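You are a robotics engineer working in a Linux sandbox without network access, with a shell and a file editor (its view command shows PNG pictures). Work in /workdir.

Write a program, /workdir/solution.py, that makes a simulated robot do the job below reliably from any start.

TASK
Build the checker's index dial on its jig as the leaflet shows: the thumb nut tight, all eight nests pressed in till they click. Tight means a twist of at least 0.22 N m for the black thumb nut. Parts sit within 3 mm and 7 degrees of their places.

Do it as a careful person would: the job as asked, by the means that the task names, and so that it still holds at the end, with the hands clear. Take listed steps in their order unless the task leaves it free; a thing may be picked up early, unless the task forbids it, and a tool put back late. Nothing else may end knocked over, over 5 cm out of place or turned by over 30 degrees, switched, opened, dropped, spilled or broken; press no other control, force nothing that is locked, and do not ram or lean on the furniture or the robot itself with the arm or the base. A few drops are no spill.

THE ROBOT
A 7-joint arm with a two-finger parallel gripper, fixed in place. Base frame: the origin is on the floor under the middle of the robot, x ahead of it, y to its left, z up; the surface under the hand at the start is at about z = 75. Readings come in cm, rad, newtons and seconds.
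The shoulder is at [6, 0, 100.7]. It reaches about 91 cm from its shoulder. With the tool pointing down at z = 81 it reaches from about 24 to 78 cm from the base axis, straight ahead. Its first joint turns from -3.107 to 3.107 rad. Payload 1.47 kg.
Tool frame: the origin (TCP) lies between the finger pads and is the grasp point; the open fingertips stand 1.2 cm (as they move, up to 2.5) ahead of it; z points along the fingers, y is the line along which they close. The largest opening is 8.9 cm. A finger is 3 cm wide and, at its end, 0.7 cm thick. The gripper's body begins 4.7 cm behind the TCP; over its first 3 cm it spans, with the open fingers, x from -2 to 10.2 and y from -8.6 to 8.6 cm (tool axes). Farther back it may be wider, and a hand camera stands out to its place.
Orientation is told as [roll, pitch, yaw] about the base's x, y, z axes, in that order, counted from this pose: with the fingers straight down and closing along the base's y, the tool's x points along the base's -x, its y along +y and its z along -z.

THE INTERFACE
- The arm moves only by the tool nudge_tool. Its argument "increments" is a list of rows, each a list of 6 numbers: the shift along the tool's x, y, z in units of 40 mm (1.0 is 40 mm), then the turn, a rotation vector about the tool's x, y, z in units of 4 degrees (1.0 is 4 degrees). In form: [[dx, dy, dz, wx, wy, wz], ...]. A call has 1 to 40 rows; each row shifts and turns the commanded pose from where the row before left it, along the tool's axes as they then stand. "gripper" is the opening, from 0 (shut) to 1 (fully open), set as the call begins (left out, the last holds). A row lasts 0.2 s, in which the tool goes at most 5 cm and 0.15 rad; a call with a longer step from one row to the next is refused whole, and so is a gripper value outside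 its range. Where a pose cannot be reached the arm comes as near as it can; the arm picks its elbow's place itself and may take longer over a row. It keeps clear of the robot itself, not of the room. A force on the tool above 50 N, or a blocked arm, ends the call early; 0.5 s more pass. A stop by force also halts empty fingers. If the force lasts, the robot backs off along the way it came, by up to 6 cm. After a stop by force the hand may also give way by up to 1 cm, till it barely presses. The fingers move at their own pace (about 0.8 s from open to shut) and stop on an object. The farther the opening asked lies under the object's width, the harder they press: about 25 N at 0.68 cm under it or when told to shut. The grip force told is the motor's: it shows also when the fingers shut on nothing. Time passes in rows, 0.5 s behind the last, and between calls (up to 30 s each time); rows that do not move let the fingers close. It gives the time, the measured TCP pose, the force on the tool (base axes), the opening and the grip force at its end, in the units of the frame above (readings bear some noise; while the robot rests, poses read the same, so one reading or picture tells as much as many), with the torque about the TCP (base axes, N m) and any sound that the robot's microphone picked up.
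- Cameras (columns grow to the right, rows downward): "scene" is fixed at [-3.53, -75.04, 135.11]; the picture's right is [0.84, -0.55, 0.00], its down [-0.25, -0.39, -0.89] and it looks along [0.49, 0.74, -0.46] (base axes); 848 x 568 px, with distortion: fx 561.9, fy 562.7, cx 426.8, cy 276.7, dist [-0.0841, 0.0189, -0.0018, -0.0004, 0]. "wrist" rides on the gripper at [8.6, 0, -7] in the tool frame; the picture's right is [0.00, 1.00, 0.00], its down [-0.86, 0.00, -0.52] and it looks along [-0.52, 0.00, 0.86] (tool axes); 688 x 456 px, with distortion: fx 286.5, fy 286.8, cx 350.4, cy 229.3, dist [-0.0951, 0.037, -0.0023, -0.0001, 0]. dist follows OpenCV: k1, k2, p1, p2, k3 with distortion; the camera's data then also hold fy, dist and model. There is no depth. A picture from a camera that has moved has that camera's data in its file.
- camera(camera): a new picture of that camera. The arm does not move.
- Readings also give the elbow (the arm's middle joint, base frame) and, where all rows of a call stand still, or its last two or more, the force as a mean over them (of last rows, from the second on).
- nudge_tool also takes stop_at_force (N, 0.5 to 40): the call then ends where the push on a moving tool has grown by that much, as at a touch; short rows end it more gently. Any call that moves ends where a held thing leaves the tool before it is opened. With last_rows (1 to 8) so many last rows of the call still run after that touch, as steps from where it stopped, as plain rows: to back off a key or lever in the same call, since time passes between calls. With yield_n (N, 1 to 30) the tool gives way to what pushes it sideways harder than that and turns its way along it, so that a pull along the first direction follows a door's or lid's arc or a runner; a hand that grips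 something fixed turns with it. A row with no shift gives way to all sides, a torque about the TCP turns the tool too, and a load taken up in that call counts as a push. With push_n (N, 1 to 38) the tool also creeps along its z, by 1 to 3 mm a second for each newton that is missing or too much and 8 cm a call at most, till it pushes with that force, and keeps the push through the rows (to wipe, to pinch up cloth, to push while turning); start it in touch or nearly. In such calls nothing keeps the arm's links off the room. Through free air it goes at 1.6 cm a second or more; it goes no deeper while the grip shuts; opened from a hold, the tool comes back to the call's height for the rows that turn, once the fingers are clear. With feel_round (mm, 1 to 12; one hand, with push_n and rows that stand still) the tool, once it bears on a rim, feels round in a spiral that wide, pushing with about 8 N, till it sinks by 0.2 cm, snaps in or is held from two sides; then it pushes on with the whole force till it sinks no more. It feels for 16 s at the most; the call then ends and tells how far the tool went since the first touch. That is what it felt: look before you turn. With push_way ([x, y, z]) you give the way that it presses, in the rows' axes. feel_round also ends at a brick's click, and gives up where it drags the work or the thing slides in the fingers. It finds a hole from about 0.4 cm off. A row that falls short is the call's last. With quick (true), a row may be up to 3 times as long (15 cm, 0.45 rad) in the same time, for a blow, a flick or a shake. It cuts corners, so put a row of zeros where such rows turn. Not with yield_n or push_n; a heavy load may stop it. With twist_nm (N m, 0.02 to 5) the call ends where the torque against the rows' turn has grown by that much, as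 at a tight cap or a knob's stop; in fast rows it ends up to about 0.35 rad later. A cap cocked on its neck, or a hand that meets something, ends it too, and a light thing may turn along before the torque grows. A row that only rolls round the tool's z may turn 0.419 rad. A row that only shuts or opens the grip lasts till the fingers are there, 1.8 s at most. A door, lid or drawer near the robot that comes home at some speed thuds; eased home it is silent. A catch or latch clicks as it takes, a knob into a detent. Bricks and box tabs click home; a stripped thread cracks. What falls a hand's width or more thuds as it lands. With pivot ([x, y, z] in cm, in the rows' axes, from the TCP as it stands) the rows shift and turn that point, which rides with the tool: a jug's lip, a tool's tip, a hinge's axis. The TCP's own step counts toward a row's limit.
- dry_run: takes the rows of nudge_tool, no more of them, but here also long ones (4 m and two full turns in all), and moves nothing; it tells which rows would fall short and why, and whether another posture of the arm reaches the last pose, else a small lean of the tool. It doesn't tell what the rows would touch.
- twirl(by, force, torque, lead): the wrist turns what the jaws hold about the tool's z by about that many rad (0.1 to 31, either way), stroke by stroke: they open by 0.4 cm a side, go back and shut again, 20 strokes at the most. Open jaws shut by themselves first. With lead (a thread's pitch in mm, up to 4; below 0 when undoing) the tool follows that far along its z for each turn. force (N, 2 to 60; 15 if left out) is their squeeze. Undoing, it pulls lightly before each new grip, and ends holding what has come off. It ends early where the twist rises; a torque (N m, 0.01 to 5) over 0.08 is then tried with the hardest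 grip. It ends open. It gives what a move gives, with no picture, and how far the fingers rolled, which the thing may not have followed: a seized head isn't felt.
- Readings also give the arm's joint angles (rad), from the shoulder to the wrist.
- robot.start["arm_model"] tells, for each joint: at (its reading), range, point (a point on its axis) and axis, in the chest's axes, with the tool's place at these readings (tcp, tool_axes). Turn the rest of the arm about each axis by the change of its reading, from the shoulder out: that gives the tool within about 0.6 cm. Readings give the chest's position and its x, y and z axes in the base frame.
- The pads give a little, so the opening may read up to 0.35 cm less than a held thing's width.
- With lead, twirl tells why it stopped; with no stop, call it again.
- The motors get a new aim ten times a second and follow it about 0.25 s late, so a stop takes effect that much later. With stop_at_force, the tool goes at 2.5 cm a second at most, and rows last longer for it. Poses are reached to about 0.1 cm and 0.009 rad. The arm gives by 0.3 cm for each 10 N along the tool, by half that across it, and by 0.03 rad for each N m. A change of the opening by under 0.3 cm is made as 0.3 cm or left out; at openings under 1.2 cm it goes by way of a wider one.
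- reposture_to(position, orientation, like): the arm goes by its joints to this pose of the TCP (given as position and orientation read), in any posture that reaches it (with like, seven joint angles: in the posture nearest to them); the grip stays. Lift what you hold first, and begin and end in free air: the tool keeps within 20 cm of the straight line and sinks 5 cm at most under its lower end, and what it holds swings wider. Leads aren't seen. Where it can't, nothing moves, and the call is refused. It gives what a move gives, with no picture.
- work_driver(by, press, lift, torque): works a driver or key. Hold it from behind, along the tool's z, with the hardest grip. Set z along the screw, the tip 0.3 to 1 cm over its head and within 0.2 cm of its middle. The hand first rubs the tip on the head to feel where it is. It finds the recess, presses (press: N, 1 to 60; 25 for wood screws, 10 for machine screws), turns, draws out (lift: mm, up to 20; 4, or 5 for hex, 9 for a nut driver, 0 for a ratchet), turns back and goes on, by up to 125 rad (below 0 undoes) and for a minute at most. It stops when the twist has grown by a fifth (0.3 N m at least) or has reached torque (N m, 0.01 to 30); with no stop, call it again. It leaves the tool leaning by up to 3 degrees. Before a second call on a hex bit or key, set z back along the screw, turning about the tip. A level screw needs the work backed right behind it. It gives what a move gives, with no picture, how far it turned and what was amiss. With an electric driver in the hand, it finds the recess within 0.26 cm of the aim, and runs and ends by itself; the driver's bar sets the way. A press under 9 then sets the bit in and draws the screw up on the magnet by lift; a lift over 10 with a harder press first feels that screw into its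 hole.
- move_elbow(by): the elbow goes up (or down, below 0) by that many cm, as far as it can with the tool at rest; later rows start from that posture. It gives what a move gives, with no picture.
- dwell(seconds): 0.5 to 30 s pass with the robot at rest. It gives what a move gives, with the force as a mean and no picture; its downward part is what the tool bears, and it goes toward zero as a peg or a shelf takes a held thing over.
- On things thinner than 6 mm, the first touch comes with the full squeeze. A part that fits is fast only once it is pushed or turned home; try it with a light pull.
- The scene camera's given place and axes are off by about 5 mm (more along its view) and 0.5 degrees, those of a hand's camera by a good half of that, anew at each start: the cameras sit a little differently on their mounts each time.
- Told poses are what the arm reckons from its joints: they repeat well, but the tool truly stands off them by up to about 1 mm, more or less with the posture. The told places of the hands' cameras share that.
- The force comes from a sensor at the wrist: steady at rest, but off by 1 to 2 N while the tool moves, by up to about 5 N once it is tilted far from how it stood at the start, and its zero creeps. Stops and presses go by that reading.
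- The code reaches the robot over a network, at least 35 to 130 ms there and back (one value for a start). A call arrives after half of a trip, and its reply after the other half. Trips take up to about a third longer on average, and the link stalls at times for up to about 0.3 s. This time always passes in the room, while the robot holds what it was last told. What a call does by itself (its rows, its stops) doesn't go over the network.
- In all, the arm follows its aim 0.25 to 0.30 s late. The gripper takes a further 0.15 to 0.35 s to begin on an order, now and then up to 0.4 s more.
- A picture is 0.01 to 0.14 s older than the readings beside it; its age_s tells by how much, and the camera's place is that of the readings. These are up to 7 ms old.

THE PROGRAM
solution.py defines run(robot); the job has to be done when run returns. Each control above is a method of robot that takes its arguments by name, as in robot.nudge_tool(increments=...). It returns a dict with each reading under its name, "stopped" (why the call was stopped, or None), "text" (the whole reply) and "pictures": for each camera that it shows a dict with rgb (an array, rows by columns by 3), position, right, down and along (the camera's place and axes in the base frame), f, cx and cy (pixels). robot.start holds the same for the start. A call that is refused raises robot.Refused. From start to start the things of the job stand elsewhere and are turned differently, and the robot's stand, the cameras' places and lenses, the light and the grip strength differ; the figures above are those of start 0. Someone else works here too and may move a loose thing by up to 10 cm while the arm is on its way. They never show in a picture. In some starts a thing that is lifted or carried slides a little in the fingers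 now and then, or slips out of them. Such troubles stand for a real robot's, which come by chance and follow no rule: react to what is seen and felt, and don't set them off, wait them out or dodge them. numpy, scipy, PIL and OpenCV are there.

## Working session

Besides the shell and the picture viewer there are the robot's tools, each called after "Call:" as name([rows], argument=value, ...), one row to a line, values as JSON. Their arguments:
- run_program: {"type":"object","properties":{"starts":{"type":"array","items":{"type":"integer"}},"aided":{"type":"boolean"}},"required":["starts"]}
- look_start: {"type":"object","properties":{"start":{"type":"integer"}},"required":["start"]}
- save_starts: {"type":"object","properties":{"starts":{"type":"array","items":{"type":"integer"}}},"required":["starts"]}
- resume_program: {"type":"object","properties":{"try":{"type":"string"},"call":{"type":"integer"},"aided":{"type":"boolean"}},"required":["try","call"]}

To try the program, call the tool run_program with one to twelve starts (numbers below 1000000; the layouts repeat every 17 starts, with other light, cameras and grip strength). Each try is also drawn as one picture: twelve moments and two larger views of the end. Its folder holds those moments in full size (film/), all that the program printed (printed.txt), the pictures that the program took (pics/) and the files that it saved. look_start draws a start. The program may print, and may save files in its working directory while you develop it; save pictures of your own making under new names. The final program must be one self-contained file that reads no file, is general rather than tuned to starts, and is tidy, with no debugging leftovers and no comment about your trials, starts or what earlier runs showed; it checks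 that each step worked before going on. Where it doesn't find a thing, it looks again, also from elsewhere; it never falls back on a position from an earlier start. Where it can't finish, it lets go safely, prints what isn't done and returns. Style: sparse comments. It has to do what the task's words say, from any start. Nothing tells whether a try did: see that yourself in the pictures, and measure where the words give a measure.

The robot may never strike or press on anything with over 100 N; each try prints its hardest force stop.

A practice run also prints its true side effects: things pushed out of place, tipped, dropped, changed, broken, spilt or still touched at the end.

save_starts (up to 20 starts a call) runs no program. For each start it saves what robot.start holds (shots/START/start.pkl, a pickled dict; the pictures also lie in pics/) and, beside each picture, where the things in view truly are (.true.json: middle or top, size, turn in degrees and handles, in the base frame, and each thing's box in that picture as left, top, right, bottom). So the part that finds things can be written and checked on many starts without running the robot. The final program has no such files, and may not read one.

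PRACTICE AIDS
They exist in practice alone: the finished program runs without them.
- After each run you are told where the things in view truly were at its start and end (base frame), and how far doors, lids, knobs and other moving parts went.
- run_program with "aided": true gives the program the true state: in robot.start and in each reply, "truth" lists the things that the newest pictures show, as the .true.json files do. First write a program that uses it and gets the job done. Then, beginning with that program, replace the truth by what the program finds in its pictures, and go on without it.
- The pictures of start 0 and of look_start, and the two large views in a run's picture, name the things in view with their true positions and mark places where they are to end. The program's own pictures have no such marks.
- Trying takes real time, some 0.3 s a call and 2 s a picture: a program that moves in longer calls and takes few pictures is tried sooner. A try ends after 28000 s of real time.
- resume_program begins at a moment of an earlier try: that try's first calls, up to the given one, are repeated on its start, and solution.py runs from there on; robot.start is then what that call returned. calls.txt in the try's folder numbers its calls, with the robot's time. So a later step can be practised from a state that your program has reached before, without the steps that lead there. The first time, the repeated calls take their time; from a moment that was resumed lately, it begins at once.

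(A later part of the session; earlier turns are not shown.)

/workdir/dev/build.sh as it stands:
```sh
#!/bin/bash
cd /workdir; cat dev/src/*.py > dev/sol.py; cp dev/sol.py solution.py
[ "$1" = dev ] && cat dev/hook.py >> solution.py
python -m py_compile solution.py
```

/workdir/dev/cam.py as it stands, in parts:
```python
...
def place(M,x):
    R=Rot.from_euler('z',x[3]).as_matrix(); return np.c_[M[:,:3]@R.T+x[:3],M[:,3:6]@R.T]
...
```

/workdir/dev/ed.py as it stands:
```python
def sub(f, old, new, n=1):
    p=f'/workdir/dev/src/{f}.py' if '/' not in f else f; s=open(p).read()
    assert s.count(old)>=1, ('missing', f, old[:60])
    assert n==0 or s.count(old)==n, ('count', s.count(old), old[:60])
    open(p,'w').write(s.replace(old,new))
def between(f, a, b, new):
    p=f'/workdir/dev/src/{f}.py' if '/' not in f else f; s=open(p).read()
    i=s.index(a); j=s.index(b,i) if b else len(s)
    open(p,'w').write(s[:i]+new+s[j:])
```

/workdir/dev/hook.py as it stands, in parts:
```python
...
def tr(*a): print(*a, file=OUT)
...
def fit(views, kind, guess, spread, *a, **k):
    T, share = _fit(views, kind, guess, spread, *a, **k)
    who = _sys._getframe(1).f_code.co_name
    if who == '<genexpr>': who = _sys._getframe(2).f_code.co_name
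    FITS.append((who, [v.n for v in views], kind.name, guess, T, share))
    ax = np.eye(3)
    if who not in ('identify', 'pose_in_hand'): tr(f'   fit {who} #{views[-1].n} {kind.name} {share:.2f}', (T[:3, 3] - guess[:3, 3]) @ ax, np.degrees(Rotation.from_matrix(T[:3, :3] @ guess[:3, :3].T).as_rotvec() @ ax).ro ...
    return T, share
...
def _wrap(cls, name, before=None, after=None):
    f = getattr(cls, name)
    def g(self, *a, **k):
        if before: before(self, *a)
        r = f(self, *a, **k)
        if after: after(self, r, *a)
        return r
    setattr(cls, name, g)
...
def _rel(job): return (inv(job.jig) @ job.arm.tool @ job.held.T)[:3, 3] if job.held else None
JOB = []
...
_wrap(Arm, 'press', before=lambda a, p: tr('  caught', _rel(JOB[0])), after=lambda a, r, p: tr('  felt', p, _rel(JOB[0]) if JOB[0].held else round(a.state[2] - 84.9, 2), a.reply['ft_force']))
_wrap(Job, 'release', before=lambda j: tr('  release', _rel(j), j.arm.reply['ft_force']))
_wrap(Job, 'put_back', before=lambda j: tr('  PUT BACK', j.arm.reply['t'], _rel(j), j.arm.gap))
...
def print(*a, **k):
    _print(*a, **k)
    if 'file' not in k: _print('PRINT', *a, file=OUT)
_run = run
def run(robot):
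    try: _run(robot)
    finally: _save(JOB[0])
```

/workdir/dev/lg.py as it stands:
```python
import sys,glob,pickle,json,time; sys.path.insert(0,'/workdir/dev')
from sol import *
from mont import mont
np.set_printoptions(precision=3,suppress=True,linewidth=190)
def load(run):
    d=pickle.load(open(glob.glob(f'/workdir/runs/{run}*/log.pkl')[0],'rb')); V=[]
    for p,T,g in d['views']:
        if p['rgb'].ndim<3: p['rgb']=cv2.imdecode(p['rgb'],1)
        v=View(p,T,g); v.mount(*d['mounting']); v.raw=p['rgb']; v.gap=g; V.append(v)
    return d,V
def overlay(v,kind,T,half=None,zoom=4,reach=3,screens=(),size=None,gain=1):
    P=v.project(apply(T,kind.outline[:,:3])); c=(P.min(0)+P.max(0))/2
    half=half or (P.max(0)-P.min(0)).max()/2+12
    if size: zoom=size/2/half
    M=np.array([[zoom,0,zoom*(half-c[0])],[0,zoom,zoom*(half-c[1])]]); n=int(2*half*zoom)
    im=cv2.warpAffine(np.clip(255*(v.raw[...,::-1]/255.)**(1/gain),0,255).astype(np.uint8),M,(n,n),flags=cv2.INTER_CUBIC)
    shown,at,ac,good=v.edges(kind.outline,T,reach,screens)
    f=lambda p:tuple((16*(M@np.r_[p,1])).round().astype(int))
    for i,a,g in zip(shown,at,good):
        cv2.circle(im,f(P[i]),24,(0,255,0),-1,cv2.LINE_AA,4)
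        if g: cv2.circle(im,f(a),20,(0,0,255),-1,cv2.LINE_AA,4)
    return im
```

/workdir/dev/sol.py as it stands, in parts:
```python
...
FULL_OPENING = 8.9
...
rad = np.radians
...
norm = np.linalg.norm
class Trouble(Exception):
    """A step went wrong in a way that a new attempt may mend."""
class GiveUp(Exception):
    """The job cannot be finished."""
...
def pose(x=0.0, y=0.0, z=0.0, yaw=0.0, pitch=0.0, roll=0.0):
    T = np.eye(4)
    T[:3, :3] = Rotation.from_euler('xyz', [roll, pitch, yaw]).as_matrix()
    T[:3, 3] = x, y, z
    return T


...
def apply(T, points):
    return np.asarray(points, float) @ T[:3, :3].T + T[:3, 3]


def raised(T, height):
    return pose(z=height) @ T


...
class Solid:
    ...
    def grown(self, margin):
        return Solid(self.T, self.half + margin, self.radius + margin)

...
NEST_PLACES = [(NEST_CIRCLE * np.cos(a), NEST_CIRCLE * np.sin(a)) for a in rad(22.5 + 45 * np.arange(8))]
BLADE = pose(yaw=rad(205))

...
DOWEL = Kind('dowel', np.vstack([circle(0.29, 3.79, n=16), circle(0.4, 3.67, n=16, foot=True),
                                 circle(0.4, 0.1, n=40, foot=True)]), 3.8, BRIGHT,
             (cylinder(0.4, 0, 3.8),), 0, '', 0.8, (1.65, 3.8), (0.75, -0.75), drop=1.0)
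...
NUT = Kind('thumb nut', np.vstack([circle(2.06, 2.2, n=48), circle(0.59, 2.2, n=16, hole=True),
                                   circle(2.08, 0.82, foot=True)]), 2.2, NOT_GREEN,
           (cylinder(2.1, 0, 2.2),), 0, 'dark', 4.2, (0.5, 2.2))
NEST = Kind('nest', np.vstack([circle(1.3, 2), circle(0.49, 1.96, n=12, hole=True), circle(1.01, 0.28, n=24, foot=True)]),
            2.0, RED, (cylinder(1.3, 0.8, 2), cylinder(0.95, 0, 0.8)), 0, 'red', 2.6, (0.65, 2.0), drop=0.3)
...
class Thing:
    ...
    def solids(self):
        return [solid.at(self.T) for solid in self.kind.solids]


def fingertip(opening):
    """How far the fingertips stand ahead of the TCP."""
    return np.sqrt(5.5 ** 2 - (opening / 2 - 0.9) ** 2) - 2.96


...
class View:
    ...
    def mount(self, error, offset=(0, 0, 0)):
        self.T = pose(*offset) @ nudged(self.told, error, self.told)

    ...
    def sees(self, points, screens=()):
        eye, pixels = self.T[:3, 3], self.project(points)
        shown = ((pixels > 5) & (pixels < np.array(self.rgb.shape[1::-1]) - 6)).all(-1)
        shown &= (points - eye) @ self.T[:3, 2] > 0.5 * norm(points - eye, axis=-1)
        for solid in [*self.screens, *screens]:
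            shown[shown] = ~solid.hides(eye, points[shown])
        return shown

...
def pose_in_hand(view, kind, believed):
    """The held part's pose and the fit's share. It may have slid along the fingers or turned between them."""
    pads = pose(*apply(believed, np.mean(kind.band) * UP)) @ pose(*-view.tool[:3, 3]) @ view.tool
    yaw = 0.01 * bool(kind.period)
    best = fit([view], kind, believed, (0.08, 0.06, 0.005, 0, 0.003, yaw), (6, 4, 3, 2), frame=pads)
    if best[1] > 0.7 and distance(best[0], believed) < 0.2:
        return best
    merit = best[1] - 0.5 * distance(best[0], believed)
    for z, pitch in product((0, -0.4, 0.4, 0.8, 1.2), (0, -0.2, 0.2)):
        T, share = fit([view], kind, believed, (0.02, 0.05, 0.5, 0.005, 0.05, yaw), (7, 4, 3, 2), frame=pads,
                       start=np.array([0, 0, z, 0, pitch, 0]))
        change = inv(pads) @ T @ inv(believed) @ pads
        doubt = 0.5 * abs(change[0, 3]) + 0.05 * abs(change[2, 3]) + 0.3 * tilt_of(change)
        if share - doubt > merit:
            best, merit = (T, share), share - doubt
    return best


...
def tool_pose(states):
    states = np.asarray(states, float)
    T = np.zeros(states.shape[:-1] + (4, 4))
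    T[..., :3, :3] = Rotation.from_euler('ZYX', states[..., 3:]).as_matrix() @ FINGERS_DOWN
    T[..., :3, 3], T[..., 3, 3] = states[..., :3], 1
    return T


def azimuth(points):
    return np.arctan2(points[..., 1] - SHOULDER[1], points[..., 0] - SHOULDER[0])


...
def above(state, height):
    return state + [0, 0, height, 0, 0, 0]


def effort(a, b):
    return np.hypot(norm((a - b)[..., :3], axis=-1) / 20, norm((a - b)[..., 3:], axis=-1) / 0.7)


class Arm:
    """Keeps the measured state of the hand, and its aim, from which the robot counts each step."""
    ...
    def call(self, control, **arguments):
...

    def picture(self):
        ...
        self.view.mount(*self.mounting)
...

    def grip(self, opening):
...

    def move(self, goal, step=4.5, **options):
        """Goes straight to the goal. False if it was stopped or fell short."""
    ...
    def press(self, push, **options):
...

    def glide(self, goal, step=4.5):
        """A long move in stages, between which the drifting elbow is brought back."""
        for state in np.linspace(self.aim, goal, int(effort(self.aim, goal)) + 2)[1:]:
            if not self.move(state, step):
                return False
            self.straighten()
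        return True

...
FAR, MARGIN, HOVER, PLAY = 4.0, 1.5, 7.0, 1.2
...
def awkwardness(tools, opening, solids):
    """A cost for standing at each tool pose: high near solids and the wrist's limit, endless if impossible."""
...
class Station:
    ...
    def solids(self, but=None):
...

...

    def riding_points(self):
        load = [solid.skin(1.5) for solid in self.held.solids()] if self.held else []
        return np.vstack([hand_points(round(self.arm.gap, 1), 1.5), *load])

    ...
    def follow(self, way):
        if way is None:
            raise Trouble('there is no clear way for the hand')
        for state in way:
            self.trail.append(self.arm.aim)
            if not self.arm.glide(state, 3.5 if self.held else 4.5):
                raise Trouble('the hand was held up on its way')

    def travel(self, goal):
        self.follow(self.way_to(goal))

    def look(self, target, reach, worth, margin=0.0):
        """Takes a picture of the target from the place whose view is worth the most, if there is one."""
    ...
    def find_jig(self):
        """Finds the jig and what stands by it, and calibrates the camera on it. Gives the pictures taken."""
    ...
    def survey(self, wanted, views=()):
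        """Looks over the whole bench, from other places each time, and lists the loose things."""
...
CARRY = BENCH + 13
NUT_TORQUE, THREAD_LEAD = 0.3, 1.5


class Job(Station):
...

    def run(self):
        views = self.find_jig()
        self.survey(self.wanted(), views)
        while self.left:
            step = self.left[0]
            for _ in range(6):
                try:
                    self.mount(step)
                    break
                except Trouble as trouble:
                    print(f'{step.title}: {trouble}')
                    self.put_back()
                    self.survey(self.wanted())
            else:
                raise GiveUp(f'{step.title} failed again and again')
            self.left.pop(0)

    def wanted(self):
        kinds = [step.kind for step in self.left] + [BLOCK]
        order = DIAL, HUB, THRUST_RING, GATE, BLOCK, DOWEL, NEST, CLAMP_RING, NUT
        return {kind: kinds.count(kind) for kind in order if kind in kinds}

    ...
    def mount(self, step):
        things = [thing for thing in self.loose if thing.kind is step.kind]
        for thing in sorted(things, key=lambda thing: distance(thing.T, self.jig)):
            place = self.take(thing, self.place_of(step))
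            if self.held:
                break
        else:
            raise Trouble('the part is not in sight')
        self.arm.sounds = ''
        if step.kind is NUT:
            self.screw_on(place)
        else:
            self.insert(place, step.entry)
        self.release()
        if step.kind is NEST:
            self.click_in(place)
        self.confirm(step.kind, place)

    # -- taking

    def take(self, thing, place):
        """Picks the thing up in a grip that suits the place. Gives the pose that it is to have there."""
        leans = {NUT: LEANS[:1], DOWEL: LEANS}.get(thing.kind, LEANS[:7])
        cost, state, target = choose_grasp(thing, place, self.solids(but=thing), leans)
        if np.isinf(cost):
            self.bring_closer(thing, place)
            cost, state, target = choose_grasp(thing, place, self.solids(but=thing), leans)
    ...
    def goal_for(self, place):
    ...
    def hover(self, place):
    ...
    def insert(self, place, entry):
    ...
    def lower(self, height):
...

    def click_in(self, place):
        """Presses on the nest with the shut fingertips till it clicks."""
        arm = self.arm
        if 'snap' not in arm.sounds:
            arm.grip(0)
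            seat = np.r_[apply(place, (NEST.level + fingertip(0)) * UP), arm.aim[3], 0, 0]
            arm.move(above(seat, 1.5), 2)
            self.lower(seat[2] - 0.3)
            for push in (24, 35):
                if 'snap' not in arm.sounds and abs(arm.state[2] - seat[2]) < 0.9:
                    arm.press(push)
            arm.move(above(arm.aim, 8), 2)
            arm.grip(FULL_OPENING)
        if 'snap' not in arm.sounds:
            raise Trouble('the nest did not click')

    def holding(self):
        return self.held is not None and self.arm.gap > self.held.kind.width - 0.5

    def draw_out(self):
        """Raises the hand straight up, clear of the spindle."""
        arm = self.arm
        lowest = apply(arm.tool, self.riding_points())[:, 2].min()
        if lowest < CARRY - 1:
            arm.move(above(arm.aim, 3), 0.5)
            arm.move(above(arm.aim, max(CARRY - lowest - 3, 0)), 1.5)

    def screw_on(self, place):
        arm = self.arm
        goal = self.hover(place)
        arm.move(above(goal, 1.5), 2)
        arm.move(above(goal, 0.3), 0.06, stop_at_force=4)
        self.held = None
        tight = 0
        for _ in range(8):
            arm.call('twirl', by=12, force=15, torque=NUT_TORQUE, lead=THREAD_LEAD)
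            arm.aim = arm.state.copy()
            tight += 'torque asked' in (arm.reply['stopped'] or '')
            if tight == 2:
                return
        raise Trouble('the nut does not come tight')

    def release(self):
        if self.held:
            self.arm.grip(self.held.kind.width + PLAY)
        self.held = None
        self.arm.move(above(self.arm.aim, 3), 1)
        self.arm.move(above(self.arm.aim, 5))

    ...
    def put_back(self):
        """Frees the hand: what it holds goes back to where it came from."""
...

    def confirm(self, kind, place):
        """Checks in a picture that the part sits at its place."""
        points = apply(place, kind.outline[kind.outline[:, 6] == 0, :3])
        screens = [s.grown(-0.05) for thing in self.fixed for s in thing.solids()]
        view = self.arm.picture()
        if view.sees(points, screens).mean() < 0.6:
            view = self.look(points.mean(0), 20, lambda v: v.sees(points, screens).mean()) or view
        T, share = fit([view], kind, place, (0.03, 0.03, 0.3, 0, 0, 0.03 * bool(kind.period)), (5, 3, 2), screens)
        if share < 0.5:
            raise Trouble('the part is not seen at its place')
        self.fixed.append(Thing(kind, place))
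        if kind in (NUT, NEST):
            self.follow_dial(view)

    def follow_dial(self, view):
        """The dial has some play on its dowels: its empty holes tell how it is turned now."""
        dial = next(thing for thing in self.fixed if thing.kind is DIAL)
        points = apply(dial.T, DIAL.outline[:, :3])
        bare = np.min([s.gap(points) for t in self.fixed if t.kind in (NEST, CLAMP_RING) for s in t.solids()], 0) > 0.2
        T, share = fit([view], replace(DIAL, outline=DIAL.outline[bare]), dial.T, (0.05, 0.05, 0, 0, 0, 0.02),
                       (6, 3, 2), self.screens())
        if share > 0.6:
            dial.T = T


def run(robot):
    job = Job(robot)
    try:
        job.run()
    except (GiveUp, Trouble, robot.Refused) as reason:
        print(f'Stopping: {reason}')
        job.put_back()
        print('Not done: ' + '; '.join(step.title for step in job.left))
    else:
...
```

```bash
cd /workdir
for f in runs/016_start23 runs/016_start24 runs/017_start29; do grep -B4 -A1 'could not be lifted' $f/trace.txt | cut -c1-140; done; for d in runs/01[67]_*; do echo -n "$(basename $d): "; awk '/^==/{h=$2 $3} /SLID/{printf "%s %s %s %s | ", h,$5,$6,$7}' $d/trace.txt; echo; done | cut -c1-260; cat dev/t20.py
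```

```text
   fit sight #35 clamp ring 0.95 [ 0.03 -0.02  0.  ] [0. 0. 0.]
   fit sight #35 clamp ring 0.95 [ 0.02 -0.01  0.  ] [0. 0. 0.]
   fit pick #36 clamp ring 0.88 [0.04 0.01 0.  ] [0. 0. 0.]
   ! 286.4 None stopped in row 6: the held thing left the tool; the commande   gap 3.68
PRINT clamp ring on the dial: the part could not be lifted
  PUT BACK 286.4 [-40.38  10.1    2.44] 3.68
   fit sight #14 thrust ring 0.88 [ 0.   -0.03  0.  ] [0. 0. 0.]
   fit sight #14 thrust ring 0.87 [-0.01 -0.02  0.  ] [0. 0. 0.]
   fit pick #15 thrust ring 0.88 [0.02 0.08 0.  ] [0. 0. 0.]
   ! 92.9 None stopped in row 3: the held thing left the tool; the commande   gap 4.64
PRINT thrust ring on the spindle: the part could not be lifted
  PUT BACK 92.9 [-12.73   6.93   6.92] 4.64
   fit sight #41 clamp ring 0.90 [-0.05 -0.01  0.  ] [0. 0. 0.]
   fit sight #41 clamp ring 0.92 [ 0.08 -0.01  0.  ] [0. 0. 0.]
   fit pick #42 clamp ring 0.75 [-0.01  0.03  0.  ] [0. 0. 0.]
   ! 304.9 None stopped in row 3: the held thing left the tool; the commande   gap 3.64
PRINT clamp ring on the dial: the part could not be lifted
  PUT BACK 304.9 [-39.59 -13.02   7.  ] 3.64
016_start17: nest2 [-0.12 -0. -0.35] | nest2 [-0.06 0.04 -0.33] | nest2 [ 0.15 0.05 | nest6 [-0.01 0.02 -0.36] | nest8 [-0.02 0. -0.3 | nest8 [-0.08 0.02 -0.35] | nest8 [ 0.32 0.02 | nest8 [-0.13 0.01 0.01] | 
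016_start18: dowel2 [-1.76 0.01 2.55] | 
016_start20: gateon [ 0.01 0.05 | 
016_start22: 
016_start23: thumbnut [-0.19 0.01 -0. | gateon [-0.05 0.1 0.03] | 
016_start24: hubon [-0.04 0.01 0.9 | nest3 [0.03 0.02 0.26] | gateon [0.02 0.05 0. | 
016_start25: dialon [ 0.08 0.02 | nest3 [-0. 0.01 -0.39] | nest3 [ 0.41 0.02 | nest4 [ 0.69 0.11 | nest4 [-0.14 0.01 -0.3 | nest4 [ 0.91 0.07 | nest5 [ 0.15 0.01 | nest5 [-0.39 -0.03 -0.01] | nest7 [ 0.05 0.06 | nest7 [ 0.74 -0.04 | nest7 [-1.76 0.01 1.15] | n
016_start27: dowel2 [-1.97 -0.02 2.32] | 
017_start17: 
017_start18: clampring [0.01 0.04 0.27] | 
017_start24: 
017_start25: 
017_start26: 
017_start27: dowel1 [ 0.23 -0.14 | dowel1 [-0.22 0.01 -0.57] | dowel1 [-0.07 -0.02 -0.7 | dowel1 [ 0. -0.03 | dowel1 [ 0.3 -0.22 | dowel1 [ 0.16 0.3 | dowel1 [-0.63 0.01 -0.22] | dowel1 [ 0.23 -0.07 | dowel1 [-0.17 -0.01 -0.51] | dowel1 [-0.12 0.01 -0.48] | do
017_start28: thrustring [-0.18 0.01 0.16] | thumbnut [-0.17 0.04 0.12] | 
017_start29: 
017_start30: thumbnut [-0.22 -0. 0.13] | 
017_start31: 
017_start32: 
017_start33: hubon [0.09 0.03 1.48] | nest2 [-0. -0.04 0.7 | 
from lg import *
import sys,collections
KK={k.name:k for k in (THRUST_RING,HUB,DOWEL,DIAL,CLAMP_RING,NUT,NEST,GATE)}
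E=collections.defaultdict(list)
for path in sorted(glob.glob('/workdir/runs/'+sys.argv[1]+'*')):
    run=path.split('/')[-1]; d,V=load(run); held=None
    for who,ns,name,g,T,sh in d['fits']:
        if name not in KK or (len(sys.argv)>2 and name not in sys.argv[2:]): continue
        v=V[ns[-1]]; k=KK[name]; ax=v.tool[:3,:3]
        def err(T):
            mid=apply(T,[0,0,max(s.T[2,3]+s.half[2] for s in k.solids)/2]) if k is not GATE else apply(T,[-2.77,-1.03,1])
            tt=min(d['truth'][ns[-1]],key=lambda t:norm(t['centre']-mid)); return (tt['centre']-mid)@ax, tt['tilt']
        if who=='pick':
            T,sh=fit([v],k,g,(0.15,0.15,0,0,0,0.05*bool(k.period)),(6,3,2))
            held=inv(v.tool)@T; held[1,3]=0; first=True; e0=err(g)[0]; e1=err(v.tool@held)[0]
        if who=='check_grip':
            b=v.tool@held; T,sh=pose_in_hand(v,k,b); held=inv(v.tool)@T; ey=err(T)[0]; held[1,3]=0
            e,tl=err(v.tool@held); eb=err(b)[0]
            if first and abs(eb[2])<.2: E[name].append(np.r_[e0[0],e1[0],eb[0],e,ey[1]])
            if norm(e)>0.16 or sh<0.7 or name=='dowel': print(run[-2:],ns[-1],name,f'{sh:.2f}','before',eb.round(2),'after',e.round(2),'tilt',tl,round(np.degrees(tilt_of(T))))
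            first=False
for n,e in E.items(): print(f'{n:12s}',len(e),np.mean(e,0).round(2),np.std(e,0).round(2))
```

```bash
cd /workdir && python dev/t20.py '017_start[123][012345689]' 2>&1 | tail -45 | cut -c1-170
```

```text
18 24 dowel 0.91 before [ 0.14  0.04 -0.  ] after [0.03 0.04 0.  ] tilt 0 2
18 28 dowel 0.91 before [ 0.18  0.02 -0.08] after [ 0.12  0.02 -0.07] tilt 0 1
25 24 dowel 0.85 before [ 0.06 -0.05 -0.05] after [ 0.05 -0.05 -0.05] tilt 0 0
25 28 dowel 0.93 before [0.06 0.01 0.04] after [0.02 0.01 0.04] tilt 0 0
25 76 gate 0.88 before [ 0.07  0.05 -0.02] after [ 0.16  0.05 -0.11] tilt 1 2
26 23 dowel 0.90 before [ 0.08 -0.01  0.04] after [ 0.07 -0.01  0.04] tilt 0 0
26 27 dowel 0.94 before [ 0.13 -0.01 -0.02] after [ 0.14 -0.01 -0.02] tilt 0 0
28 25 dowel 0.97 before [-0.07  0.05 -0.06] after [ 0.05  0.05 -0.06] tilt 0 0
28 29 dowel 0.91 before [-0.3   0.01  0.06] after [-0.26  0.02  0.33] tilt 0 3
28 41 thumb nut 0.84 before [-0.03 -0.08  0.  ] after [ 0.15 -0.08 -0.12] tilt 0 0
29 31 dowel 0.83 before [-0.    0.09  0.06] after [0.   0.06 0.04] tilt 0 1
29 35 dowel 0.97 before [-0.07 -0.04  0.02] after [ 0.03 -0.04  0.02] tilt 0 0
29 54 thumb nut 0.81 before [ 0.06  0.06 -0.02] after [ 0.13  0.06 -0.11] tilt 0 0
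30 17 thrust ring 0.82 before [-0.11  0.13 -0.02] after [-0.09  0.13 -0.02] tilt 0 0
30 25 dowel 1.00 before [ 0.11 -0.07 -0.05] after [ 0.08 -0.07 -0.05] tilt 0 0
30 29 dowel 0.91 before [ 0.06 -0.06 -0.04] after [ 0.15 -0.06 -0.04] tilt 0 0
30 41 thumb nut 0.84 before [-0.05  0.11  0.03] after [ 0.13  0.11 -0.08] tilt 0 0
32 23 dowel 0.91 before [ 0.05 -0.    0.01] after [-0.01 -0.   -0.07] tilt 0 4
32 27 dowel 0.89 before [ 0.12  0.04 -0.04] after [ 0.08  0.04 -0.04] tilt 0 0
33 25 dowel 1.00 before [-0.   -0.01  0.08] after [-0.05 -0.01  0.08] tilt 0 0
33 29 dowel 0.97 before [-0.01  0.03 -0.01] after [ 0.06  0.03 -0.01] tilt 0 0
thrust ring  9 [ 0.   -0.03 -0.03 -0.01 -0.   -0.   -0.03] [0.05 0.03 0.04 0.05 0.07 0.04 0.07]
hub          7 [ 0.02  0.03 -0.   -0.01 -0.01  0.02 -0.02] [0.06 0.04 0.06 0.05 0.04 0.03 0.06]
dowel        16 [0.02 0.04 0.03 0.03 0.   0.01 0.02] [0.06 0.09 0.11 0.09 0.04 0.09 0.05]
dial         8 [-0.02 -0.   -0.01 -0.02  0.01 -0.02  0.  ] [0.05 0.05 0.06 0.05 0.06 0.03 0.06]
thumb nut    9 [-0.02  0.02 -0.02  0.06 -0.01 -0.05 -0.03] [0.08 0.04 0.05 0.07 0.06 0.05 0.06]
nest         63 [ 0.01  0.01 -0.01  0.   -0.01 -0.03 -0.01] [0.06 0.05 0.06 0.05 0.04 0.05 0.04]
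gate         8 [-0.01 -0.01  0.03  0.02  0.02 -0.02  0.02] [0.07 0.05 0.05 0.06 0.06 0.06 0.07]
clamp ring   8 [ 0.   -0.02 -0.03 -0.    0.01  0.01 -0.02] [0.05 0.05 0.04 0.03 0.04 0.02 0.04]
```

```bash
cd /workdir && python - <<'E'
import sys; sys.path.insert(0,'/workdir/dev')
from ed import *
sub('c_vision','(0.08, 0.06, 0.005, 0, 0.003, yaw)','(0.04, 0.06, 0.005, 0, 0.003, yaw)')
between('g_job','    def run(self):','    def wanted(self):','''    def run(self):
        views = self.find_jig()
        while self.left:
            step = self.left[0]
            for attempt in range(6):
                try:
                    if attempt:
                        self.put_back()
                    if attempt or views:
                        self.survey(self.wanted(), views)
                    views = []
                    self.mount(step)
                    break
                except Trouble as trouble:
                    print(f'{step.title}: {trouble}')
            else:
                raise GiveUp(f'{step.title} failed again and again')
            self.left.pop(0)

''')
between('g_job','        self.arm.sounds = \'\'\n        if step.kind is NUT','    # -- taking','''        self.arm.sounds = ''
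        if step.kind is NUT:
            self.screw_on(place)
        else:
            self.insert(place, step.entry)
        self.release()
        self.confirm(step.kind, place)

''')
between('g_job','    def click_in(self, place):','    def holding(self):','''    def touch(self, kind, place, entry):
        """Lowers the shut fingertips on the part's top. Gives how far over its seat they meet it."""
        arm = self.arm
        arm.grip(0)
        top = raised(place, kind.level + fingertip(0))
        tools = [top @ tool_pose([0, 0, 0, yaw, 0, 0]) @ pose(offset)
                 for yaw in rad(np.arange(0, 360, 15)) for offset in kind.offsets]
        cost, states = awkwardness(tools, 0, self.solids())
        goal = states[np.argmin(cost + 0.2 * effort(states, arm.aim))]
        self.travel(above(goal, HOVER))
        arm.move(above(goal, entry + 0.7), 2)
        self.lower(goal[2] - 0.8)
        return arm.state[2] - goal[2]

    def click_in(self, place):
        """Presses on the nest till it clicks."""
        arm = self.arm
        if -0.3 < self.touch(NEST, place, 0.8) < 0.7:
            for push in (24, 35):
                if 'snap' not in arm.sounds:
                    arm.press(push)
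        self.draw_out()
        arm.grip(FULL_OPENING)

''')
between('g_job','    def screw_on(self, place):','    def release(self):','''    def start_thread(self, place):
        """Sets the nut on the thread and turns it without letting go, till it withstands a light pull."""
        arm = self.arm
        for aside in ((0, 0), (0.2, 0), (-0.2, 0), (0, 0.2), (0, -0.2)):
            turn = azimuth(place[:3, 3]) + rad(300) - self.goal_for(place)[3]
            goal = self.hover(place @ pose(yaw=turn))
            goal[:2] += arm.tool[:2, :2] @ aside
            arm.move(above(goal, 1.6), 2)
            arm.move(above(goal, 0.3), 0.06, stop_at_force=4)
            arm.screw(rad(200), 5)
            arm.move(above(arm.aim, 0.15), 0.1)
            low = arm.state[2]
            arm.move(above(arm.aim, 0.6), 0.05, stop_at_force=5)
            if self.holding() and arm.state[2] < low + 0.2:
                return
            self.draw_out()
        raise Trouble('the nut does not take the thread')

    def screw_on(self, place):
        arm = self.arm
        self.start_thread(place)
        self.held = None
        start, tight = arm.state[2], 0
        for _ in range(8):
            arm.twirl(12)
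            tight += 'torque asked' in (arm.reply['stopped'] or '')
            if tight == 2 or arm.gap < 1:
                break
        if tight < 2 or arm.state[2] > start - 0.4:
            raise Trouble('the nut does not come tight')

''')
sub('g_job','NUT_TORQUE, THREAD_LEAD = 0.3, 1.5\n','')
sub('d_arm','''    def glide(self''','''    def screw(self, angle, push):
        self.call('nudge_tool', increments=[[0, 0, 0, 0, 0, 2]] * round(angle / rad(8)), push_n=push)
        self.aim = self.state.copy()

    def twirl(self, angle):
        self.call('twirl', by=angle, force=15, torque=NUT_TORQUE, lead=np.sign(angle) * THREAD_LEAD)
        self.aim = self.state.copy()

    def glide(self''')
sub('b_things','BLADE = pose','NUT_TORQUE, THREAD_LEAD = 0.3, 1.5     # N m, mm\nBLADE = pose')
between('g_job','    def confirm(self, kind, place):','    def follow_dial','''    def confirm(self, kind, place):
        """Checks that the part sits at its place: a dowel by touch, the others in a picture."""
        if kind is NEST and 'snap' not in self.arm.sounds:
            self.click_in(place)
            if 'snap' not in self.arm.sounds:
                raise Trouble('the nest did not click')
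        if kind is DOWEL:
            there = abs(self.touch(DOWEL, place, 2.4)) < 0.35
            self.draw_out()
        else:
            there = self.seen_at(kind, place)
        if not there:
            raise Trouble('the part is not at its place')
        self.fixed.append(Thing(kind, place))
        if kind in (NUT, NEST):
            self.follow_dial(self.arm.view)

    def seen_at(self, kind, place):
        points = apply(place, kind.outline[kind.outline[:, 6] == 0, :3])
        screens = [s.grown(-0.05) for thing in self.fixed for s in thing.solids()]
        view = self.arm.picture()
        for again in range(3):
            if again or view.sees(points, screens).mean() < 0.6:
                eye = view.T[:3, 3]
                view = self.look(points.mean(0), 20, lambda v: v.sees(points, screens).mean()
                                 * min(norm(v.T[:3, 3] - eye) / 15, 1) ** bool(again)) or view
            spread = 0.03, 0.03, 0.3, 0, 0, 0.03 * bool(kind.period)
            T, share = fit([view], kind, place, spread, (5, 3, 2), screens)
            if share > 0.55:
                return True
        return False

''')
between('g_job','def run(robot):',None,'''def run(robot):
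    job = Job(robot)
    try:
        job.run()
    except (GiveUp, Trouble, robot.Refused) as reason:
        print(f'Stopping: {reason}')
        try:
            job.put_back()
        except (Trouble, robot.Refused):
            print('The part could not be put back.')
        print('Not done: ' + '; '.join(step.title for step in job.left))
    else:
        print('The index dial is built.')


''')
sub('f_station','''            if not self.arm.glide(state, 3.5 if self.held else 4.5):
                raise Trouble('the hand was held up on its way')
''','''            if not self.arm.glide(state, 3.5 if self.held else 4.5):
                if self.held and not self.holding():
                    raise Trouble('the part slipped out of the fingers')
                back = self.trail[-1] - self.arm.aim
                self.arm.move(self.arm.aim + back / max(4 * effort(back, 0), 1), 2)
                raise Trouble('the hand was held up on its way')
''')
between('g_job','    def holding(self):','    def draw_out','')
sub('f_station','    def riding_points(self):','''    def holding(self):
        return self.held is not None and self.arm.gap > self.held.kind.width - 0.5

    def riding_points(self):''')
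sub('/workdir/dev/hook.py',"_wrap(Job, 'release',","_wrap(Job, 'touch', after=lambda j, r, *a: tr(f'  touch {r:.2f}'))\n_wrap(Arm, 'screw', before=lambda a, *k: tr('  screw', _rel(JOB[0])), after=lambda a, *k: tr('  screwed', _rel(JOB[0]), a.reply['ft_force']))\n_wrap(Job, 'release',")
E
dev/build.sh dev
```

```text
(no output)
```

Call:
run_program(starts=[17,24,27,31], aided=true)

```text
start 17: the program ran to its end; ended at 1043 s after 527 calls; force stops 0; side effects: none; picture: runs/024_start17/film.png
truly, at the start (base frame, cm): bronze thrust ring middle [27.2, -2.9, 75.5], turned -61.0 degrees; dial hub middle [27.3, 12.1, 76.2], turned 32.0 degrees; index dial middle [31.8, 33.0, 76.1], turned -91.0 degrees; steel clamp ring middle [44.5, 21.8, 75.5], turned 93.0 degrees; steel dowel middle [44.5, -17.0, 77.4], turned -58.0 degrees; steel dowel middle [46.8, -20.7, 77.4], turned -58.0 degrees; yellow reject gate middle [58.6, -33.9, 76.0], turned 24.0 degrees; red nest middle [26.9, -15.9, 76.3], turned -91.0 degrees; red nest middle [26.8, -21.1, 76.3], turned -91.0 degrees; red nest middle [26.7, -26.3, 76.3], turned -91.0 degrees; red nest middle [26.6, -31.5, 76.3], turned -91.0 degrees; red nest middle [32.3, -16.0, 76.3], turned -91.0 degrees; red nest middle [32.2, -21.2, 76.3], turned -91.0 degrees; red nest middle [32.1, -26.4, 76.3], turned -91.0 degrees; red nest middle [32.0, -31.6, 76.3], turned -91.0 degrees; black thumb nut middle [50.4, 48.5, 76.1], turned 122.0 degrees
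truly, at the end (base frame, cm): index dial middle [39.8, 9.1, 81.5], turned -90.0 degrees; steel clamp ring middle [39.8, 9.1, 83.1], turned 93.0 degrees; yellow reject gate middle [38.8, 0.8, 83.7], turned -90.0 degrees; red nest middle [45.7, 6.6, 81.4], turned -61.0 degrees; red nest middle [42.3, 15.0, 81.4], turned -113.0 degrees; red nest middle [33.9, 11.5, 81.4], turned -58.0 degrees; red nest middle [37.4, 3.1, 81.4], turned -91.0 degrees; red nest middle [42.3, 3.2, 81.4], turned -76.0 degrees; red nest middle [37.4, 15.0, 81.4], turned -91.0 degrees; red nest middle [33.9, 6.6, 81.4], turned -90.0 degrees; black thumb nut middle [39.8, 9.0, 84.7], turned 91.0 degrees; dowel holder middle [45.6, -18.9, 75.9], turned -58.0 degrees; nest tray middle [29.5, -23.8, 75.7], turned -91.0 degrees; leaflet middle [60.1, 21.4, 88.3], turned -91.0 degrees; optical thread checker cord middle [70.9, -6.8, 76.0]
The index dial is built.

start 24: the program ran to its end; ended at 513 s after 322 calls; force stops 0; side effects: none; picture: runs/024_start24/film.png
truly, at the start (base frame, cm): bronze thrust ring middle [56.7, 21.7, 75.5], turned 81.0 degrees; dial hub middle [56.0, 40.3, 76.2], turned -12.0 degrees; index dial middle [41.5, 28.6, 76.1], turned -96.0 degrees; steel clamp ring middle [42.8, 47.8, 75.5], turned 148.0 degrees; steel dowel middle [56.5, -16.6, 77.4], turned -86.0 degrees; steel dowel middle [56.9, -21.0, 77.4], turned -86.0 degrees; yellow reject gate middle [55.8, -30.2, 76.0], turned 169.0 degrees; red nest middle [37.9, -13.8, 76.3], turned -94.0 degrees; red nest middle [37.6, -19.0, 76.3], turned -94.0 degrees; red nest middle [37.2, -24.2, 76.3], turned -94.0 degrees; red nest middle [36.9, -29.4, 76.3], turned -94.0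 degrees; red nest middle [43.3, -14.2, 76.3], turned -94.0 degrees; red nest middle [42.9, -19.3, 76.3], turned -94.0 degrees; red nest middle [42.6, -24.5, 76.3], turned -94.0 degrees; red nest middle [42.2, -29.7, 76.3], turned -94.0 degrees; black thumb nut middle [58.2, 51.5, 76.1], turned 12.0 degrees
truly, at the end (base frame, cm): bronze thrust ring middle [49.8, 9.0, 77.5], turned 136.0 degrees; dial hub middle [51.0, 16.8, 76.9], turned -109.0 degrees; index dial middle [41.5, 28.6, 76.1], turned -96.0 degrees; steel clamp ring middle [42.8, 47.8, 75.5], turned 148.0 degrees; steel dowel middle [56.5, -16.6, 77.4], turned -86.0 degrees; steel dowel middle [56.9, -21.0, 77.4], turned -86.0 degrees; yellow reject gate middle [55.8, -30.2, 76.0], turned 169.0 degrees; red nest middle [37.9, -13.8, 76.3], turned -94.0 degrees; red nest middle [37.6, -19.0, 76.3], turned -94.0 degrees; red nest middle [37.2, -24.2, 76.3], turned -94.0 degrees; red nest middle [36.9, -29.4, 76.3], turned -94.0 degrees; red nest middle [43.3, -14.2, 76.3], turned -94.0 degrees; red nest middle [42.9, -19.3, 76.3], turned -94.0 degrees; red nest middle [42.6, -24.5, 76.3], turned -94.0 degrees; red nest middle [42.2, -29.7, 76.3], turned -94.0 degrees; black thumb nut middle [58.2, 51.5, 76.1], turned 12.0 degrees
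thrust ring on the spindle: the part slipped out of the fingers
hub on the key: the part slipped out of the fingers
hub on the key: the part is not in sight
hub on the key: the part is not in sight
hub on the key: the part is not where it was
hub on the key: the part is not where it was
hub on the key: the part is not where it was
Stopping: hub on the key failed again and again
Not done: hub on the key; dowel 1 in the hub; dowel 2 in the hub; dial on the dowels; clamp ring on the dial; thumb nut tight; nest 1 clicked in; nest 2 clicked in; nest 3 clicked in; nest 4 clicked in; nest 5 clicked in; nest 6 clicked in; nest 7 clicked in; nest 8 clicked in; gate on the post

start 27: the program ran to its end; ended at 1198 s after 636 calls; force stops 0; side effects: none; picture: runs/024_start27/film.png
truly, at the start (base frame, cm): bronze thrust ring middle [35.8, -18.8, 75.5], turned -144.0 degrees; dial hub middle [52.6, 17.5, 76.2], turned -90.0 degrees; index dial middle [35.4, 8.9, 76.1], turned 31.0 degrees; steel clamp ring middle [47.9, 28.2, 75.5], turned -11.0 degrees; steel dowel middle [52.9, -32.5, 77.4], turned -84.0 degrees; steel dowel middle [53.4, -36.9, 77.4], turned -84.0 degrees; yellow reject gate middle [57.3, -24.1, 76.0], turned 26.0 degrees; red nest middle [37.5, -35.4, 76.3], turned -91.0 degrees; red nest middle [37.4, -40.6, 76.3], turned -91.0 degrees; red nest middle [37.3, -45.8, 76.3], turned -91.0 degrees; red nest middle [37.1, -51.0, 76.3], turned -91.0 degrees; red nest middle [42.9, -35.5, 76.3], turned -91.0 degrees; red nest middle [42.8, -40.7, 76.3], turned -91.0 degrees; red nest middle [42.7, -45.9, 76.3], turned -91.0 degrees; red nest middle [42.5, -51.1, 76.3], turned -91.0 degrees; black thumb nut middle [32.6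, 27.2, 76.1], turned 160.0 degrees
truly, at the end (base frame, cm): index dial middle [44.8, -10.9, 81.5], turned 92.0 degrees; steel clamp ring middle [44.8, -11.0, 83.1], turned -9.0 degrees; yellow reject gate middle [43.7, -19.2, 83.7], turned -90.0 degrees; red nest middle [50.8, -13.2, 81.4], turned -59.0 degrees; red nest middle [38.8, -8.7, 81.4], turned -150.0 degrees; red nest middle [42.6, -16.9, 81.4], turned -91.0 degrees; red nest middle [47.5, -16.8, 81.4], turned -75.0 degrees; red nest middle [50.7, -8.3, 81.4], turned -4.0 degrees; red nest middle [42.2, -5.1, 81.4], turned -92.0 degrees; red nest middle [39.0, -13.6, 81.4], turned -94.0 degrees; black thumb nut middle [44.8, -11.0, 84.7], turned 111.0 degrees; dowel holder middle [53.1, -34.7, 75.9], turned -84.0 degrees; nest tray middle [40.0, -43.2, 75.7], turned -91.0 degrees; leaflet middle [67.7, 4.0, 88.3], turned -90.0 degrees; optical thread checker cord middle [75.9, -26.8, 76.0]
hub on the key: the part is not in sight
nest 7 clicked in: the fingers did not close on the part
The index dial is built.

start 31: the program ran to its end; ended at 1094 s after 572 calls; force stops 0; side effects: none; picture: runs/024_start31/film.png
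truly, at the start (base frame, cm): bronze thrust ring middle [50.8, 34.2, 75.5], turned 17.0 degrees; dial hub middle [32.5, 9.5, 76.2], turned 10.0 degrees; index dial middle [34.0, 31.7, 76.1], turned -89.0 degrees; steel clamp ring middle [48.1, 43.5, 75.5], turned 20.0 degrees; steel dowel middle [52.2, -20.9, 77.4], turned -74.0 degrees; steel dowel middle [53.4, -25.1, 77.4], turned -74.0 degrees; yellow reject gate middle [51.3, -36.2, 76.0], turned 13.0 degrees; red nest middle [31.8, -19.2, 76.3], turned -86.0 degrees; red nest middle [32.2, -24.4, 76.3], turned -86.0 degrees; red nest middle [32.6, -29.5, 76.3], turned -86.0 degrees; red nest middle [33.0, -34.7, 76.3], turned -86.0 degrees; red nest middle [37.1, -18.8, 76.3], turned -86.0 degrees; red nest middle [37.5, -24.0, 76.3], turned -86.0 degrees; red nest middle [37.9, -29.1, 76.3], turned -86.0 degrees; red nest middle [38.3, -34.3, 76.3], turned -86.0 degrees; black thumb nut middle [31.0, 45.2, 76.1], turned -49.0 degrees
truly, at the end (base frame, cm): bronze thrust ring middle [44.8, 4.1, 77.5], turned 18.0 degrees; index dial middle [44.9, 4.0, 81.5], turned -91.0 degrees; steel clamp ring middle [44.8, 4.1, 83.1], turned 14.0 degrees; yellow reject gate middle [43.7, -4.2, 83.7], turned -89.0 degrees; red nest middle [50.7, 1.5, 81.4], turned -55.0 degrees; red nest middle [47.4, 9.9, 81.4], turned -116.0 degrees; red nest middle [39.0, 6.6, 81.4], turned -55.0 degrees; red nest middle [42.3, -1.9, 81.4], turned -85.0 degrees; red nest middle [47.2, -1.9, 81.4], turned -72.0 degrees; red nest middle [50.8, 6.4, 81.4], turned -115.0 degrees; red nest middle [42.5, 10.0, 81.4], turned -86.0 degrees; red nest middle [38.9, 1.7, 81.4], turned -86.0 degrees; black thumb nut middle [44.8, 4.0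, 84.7], turned -89.0 degrees; dowel holder middle [52.8, -23.0, 75.9], turned -74.0 degrees; nest tray middle [35.0, -26.7, 75.7], turned -86.0 degrees; leaflet middle [66.4, 15.4, 88.3], turned -92.0 degrees
The index dial is built.
```

```bash
cd /workdir && sed -n '1,32p' runs/024_start24/trace.txt | cut -c1-170; grep -h 'touch\|screw' runs/024*/trace.txt | tr '\n' ';' | cut -c1-1500; python - <<'E'
import pickle,glob,numpy as np
for f in sorted(glob.glob('/workdir/runs/024*/log.pkl')):
    J=np.array(pickle.load(open(f,'rb'))['joints']); print(f[-16:], 'max|q3|',np.abs(J[8:,3]).max().round(2), 'max|q7|',np.abs(J[:,7]).max().round(2), 'q4',J[:,4].min().round(2),J[:,4].max().round(2))
E
```

```text
jig [49.8   8.94] -90.0 [-0.04 -0.21  0.   -0.31  0.37 -0.3 ] [array([-15.2,  13.4]), array([28.2, 13.4])]
survey 14 [('dial', 41.6, 28.6), ('hub', 56.0, 40.2), ('thrus', 56.7, 21.6), ('gate', 52.9, -30.7), ('dowel', 56.7, -18.9), ('dowel', 56.5, -16.7), ('dowel', 56.9, -21.1)
== thrust ring on the spindle t=68.8
  pick [-12.69   6.89   0.  ] turn [247.   0.]
   fit sight #14 thrust ring 0.81 [-0.   -0.02  0.  ] [0. 0. 0.]
   fit sight #14 thrust ring 0.83 [-0.01 -0.01  0.  ] [0. 0. 0.]
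   fit pick #15 thrust ring 0.91 [0.01 0.01 0.  ] [0. 0. 0.]
  held [0.05 0.   2.51] 5.31
   ! 119.0 None stopped in row 5: the held thing left the tool; the commande   gap 4.47
PRINT thrust ring on the spindle: the part slipped out of the fingers
  PUT BACK 119.0 [-0.94  0.5  12.56] 4.47
survey 21 [('dial', 41.6, 28.5), ('hub', 56.0, 40.2), ('thrus', 57.0, 16.9), ('gate', 52.8, -30.7), ('dowel', 56.7, -18.9), ('dowel', 56.5, -16.7), ('dowel', 56.8, -21.1)
== thrust ring on the spindle t=154.7
  pick [-7.92  7.21  0.  ] turn [222.   0.]
   fit sight #21 thrust ring 0.96 [0.02 0.01 0.  ] [0. 0. 0.]
   fit sight #21 thrust ring 0.98 [0.01 0.02 0.  ] [0. 0. 0.]
   fit pick #22 thrust ring 0.95 [0.05 0.01 0.  ] [0. 0. 0.]
  held [0.05 0.   2.49] 5.25
   hand #23 0.93 kept [-0.02  0.03 -0.  ] [-0.  -0.1 -0. ] err [ 0.09  0.   -0.02] tilt 180
  release [0.02 0.04 2.48] [-0.2, -0.3, -1.8]
   fit seen_at #24 thrust ring 0.78 [-0.01 -0.05 -0.11] [0. 0. 0.]
== hub on the key t=209.7
  pick [-31.24   6.26   0.  ] turn [189.   0.]
   fit sight #25 hub 0.76 [-0.06  0.    0.  ] [ 0.   0.  -1.3]
   fit sight #25 hub 0.76 [-0.06  0.    0.  ] [ 0.   0.  -1.3]
   fit pick #26 hub 0.75 [-0.01 -0.03  0.  ] [0.  0.  1.9]
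  held [-0.04  0.    2.64] 5.61
   ! 226.7 thud stopped in row 4: the held thing left the tool; the commande   gap 4.56
PRINT hub on the key: the part slipped out of the fingers
  PUT BACK 226.7 [-10.37   2.01  10.95] 4.56
survey 33 [('dial', 41.6, 28.6), ('gate', 52.8, -30.7), ('dowel', 56.7, -18.9), ('dowel', 56.5, -16.7), ('dowel', 56.8, -21.1), ('nest', 37.6, -19.0), ('nest', 37.2, -24.
== hub on the key t=270.7
  touch -0.03;  touch -0.05;  screw [0.   0.03 9.32];  screwed [-0.07 -0.03  9.19] [-0.5, -6.6, 4.0];  touch 0.10;  touch 0.11;  touch 0.10;  touch 0.09;  touch 0.11;  touch 0.09;  touch 0.10;  touch 0.12;  touch -0.03;  touch -0.03;  screw [0.05 0.09 9.32];  screwed [-0.11  0.07  9.24] [-0.8, -0.9, 5.3];  touch 0.11;  touch 0.11;  touch 0.10;  touch 0.13;  touch 0.12;  touch 0.11;  touch 0.10;  touch 0.10;  touch 0.00;  touch 0.00;  screw [ 0.02 -0.01  9.36];  screwed [-0.03 -0.05  9.28] [-2.1, -1.1, 3.1];  touch 0.13;  touch 0.14;  touch 0.15;  touch 0.14;  touch 0.12;  touch 0.11;  touch 0.11;  touch 0.14;
_start17/log.pkl max|q3| 1.28 max|q7| 2.87 q4 1.27 3.14
_start24/log.pkl max|q3| 0.5 max|q7| 2.87 q4 1.13 2.67
_start27/log.pkl max|q3| 0.51 max|q7| 2.93 q4 0.96 2.83
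_start31/log.pkl max|q3| 0.46 max|q7| 2.87 q4 1.29 2.91
```

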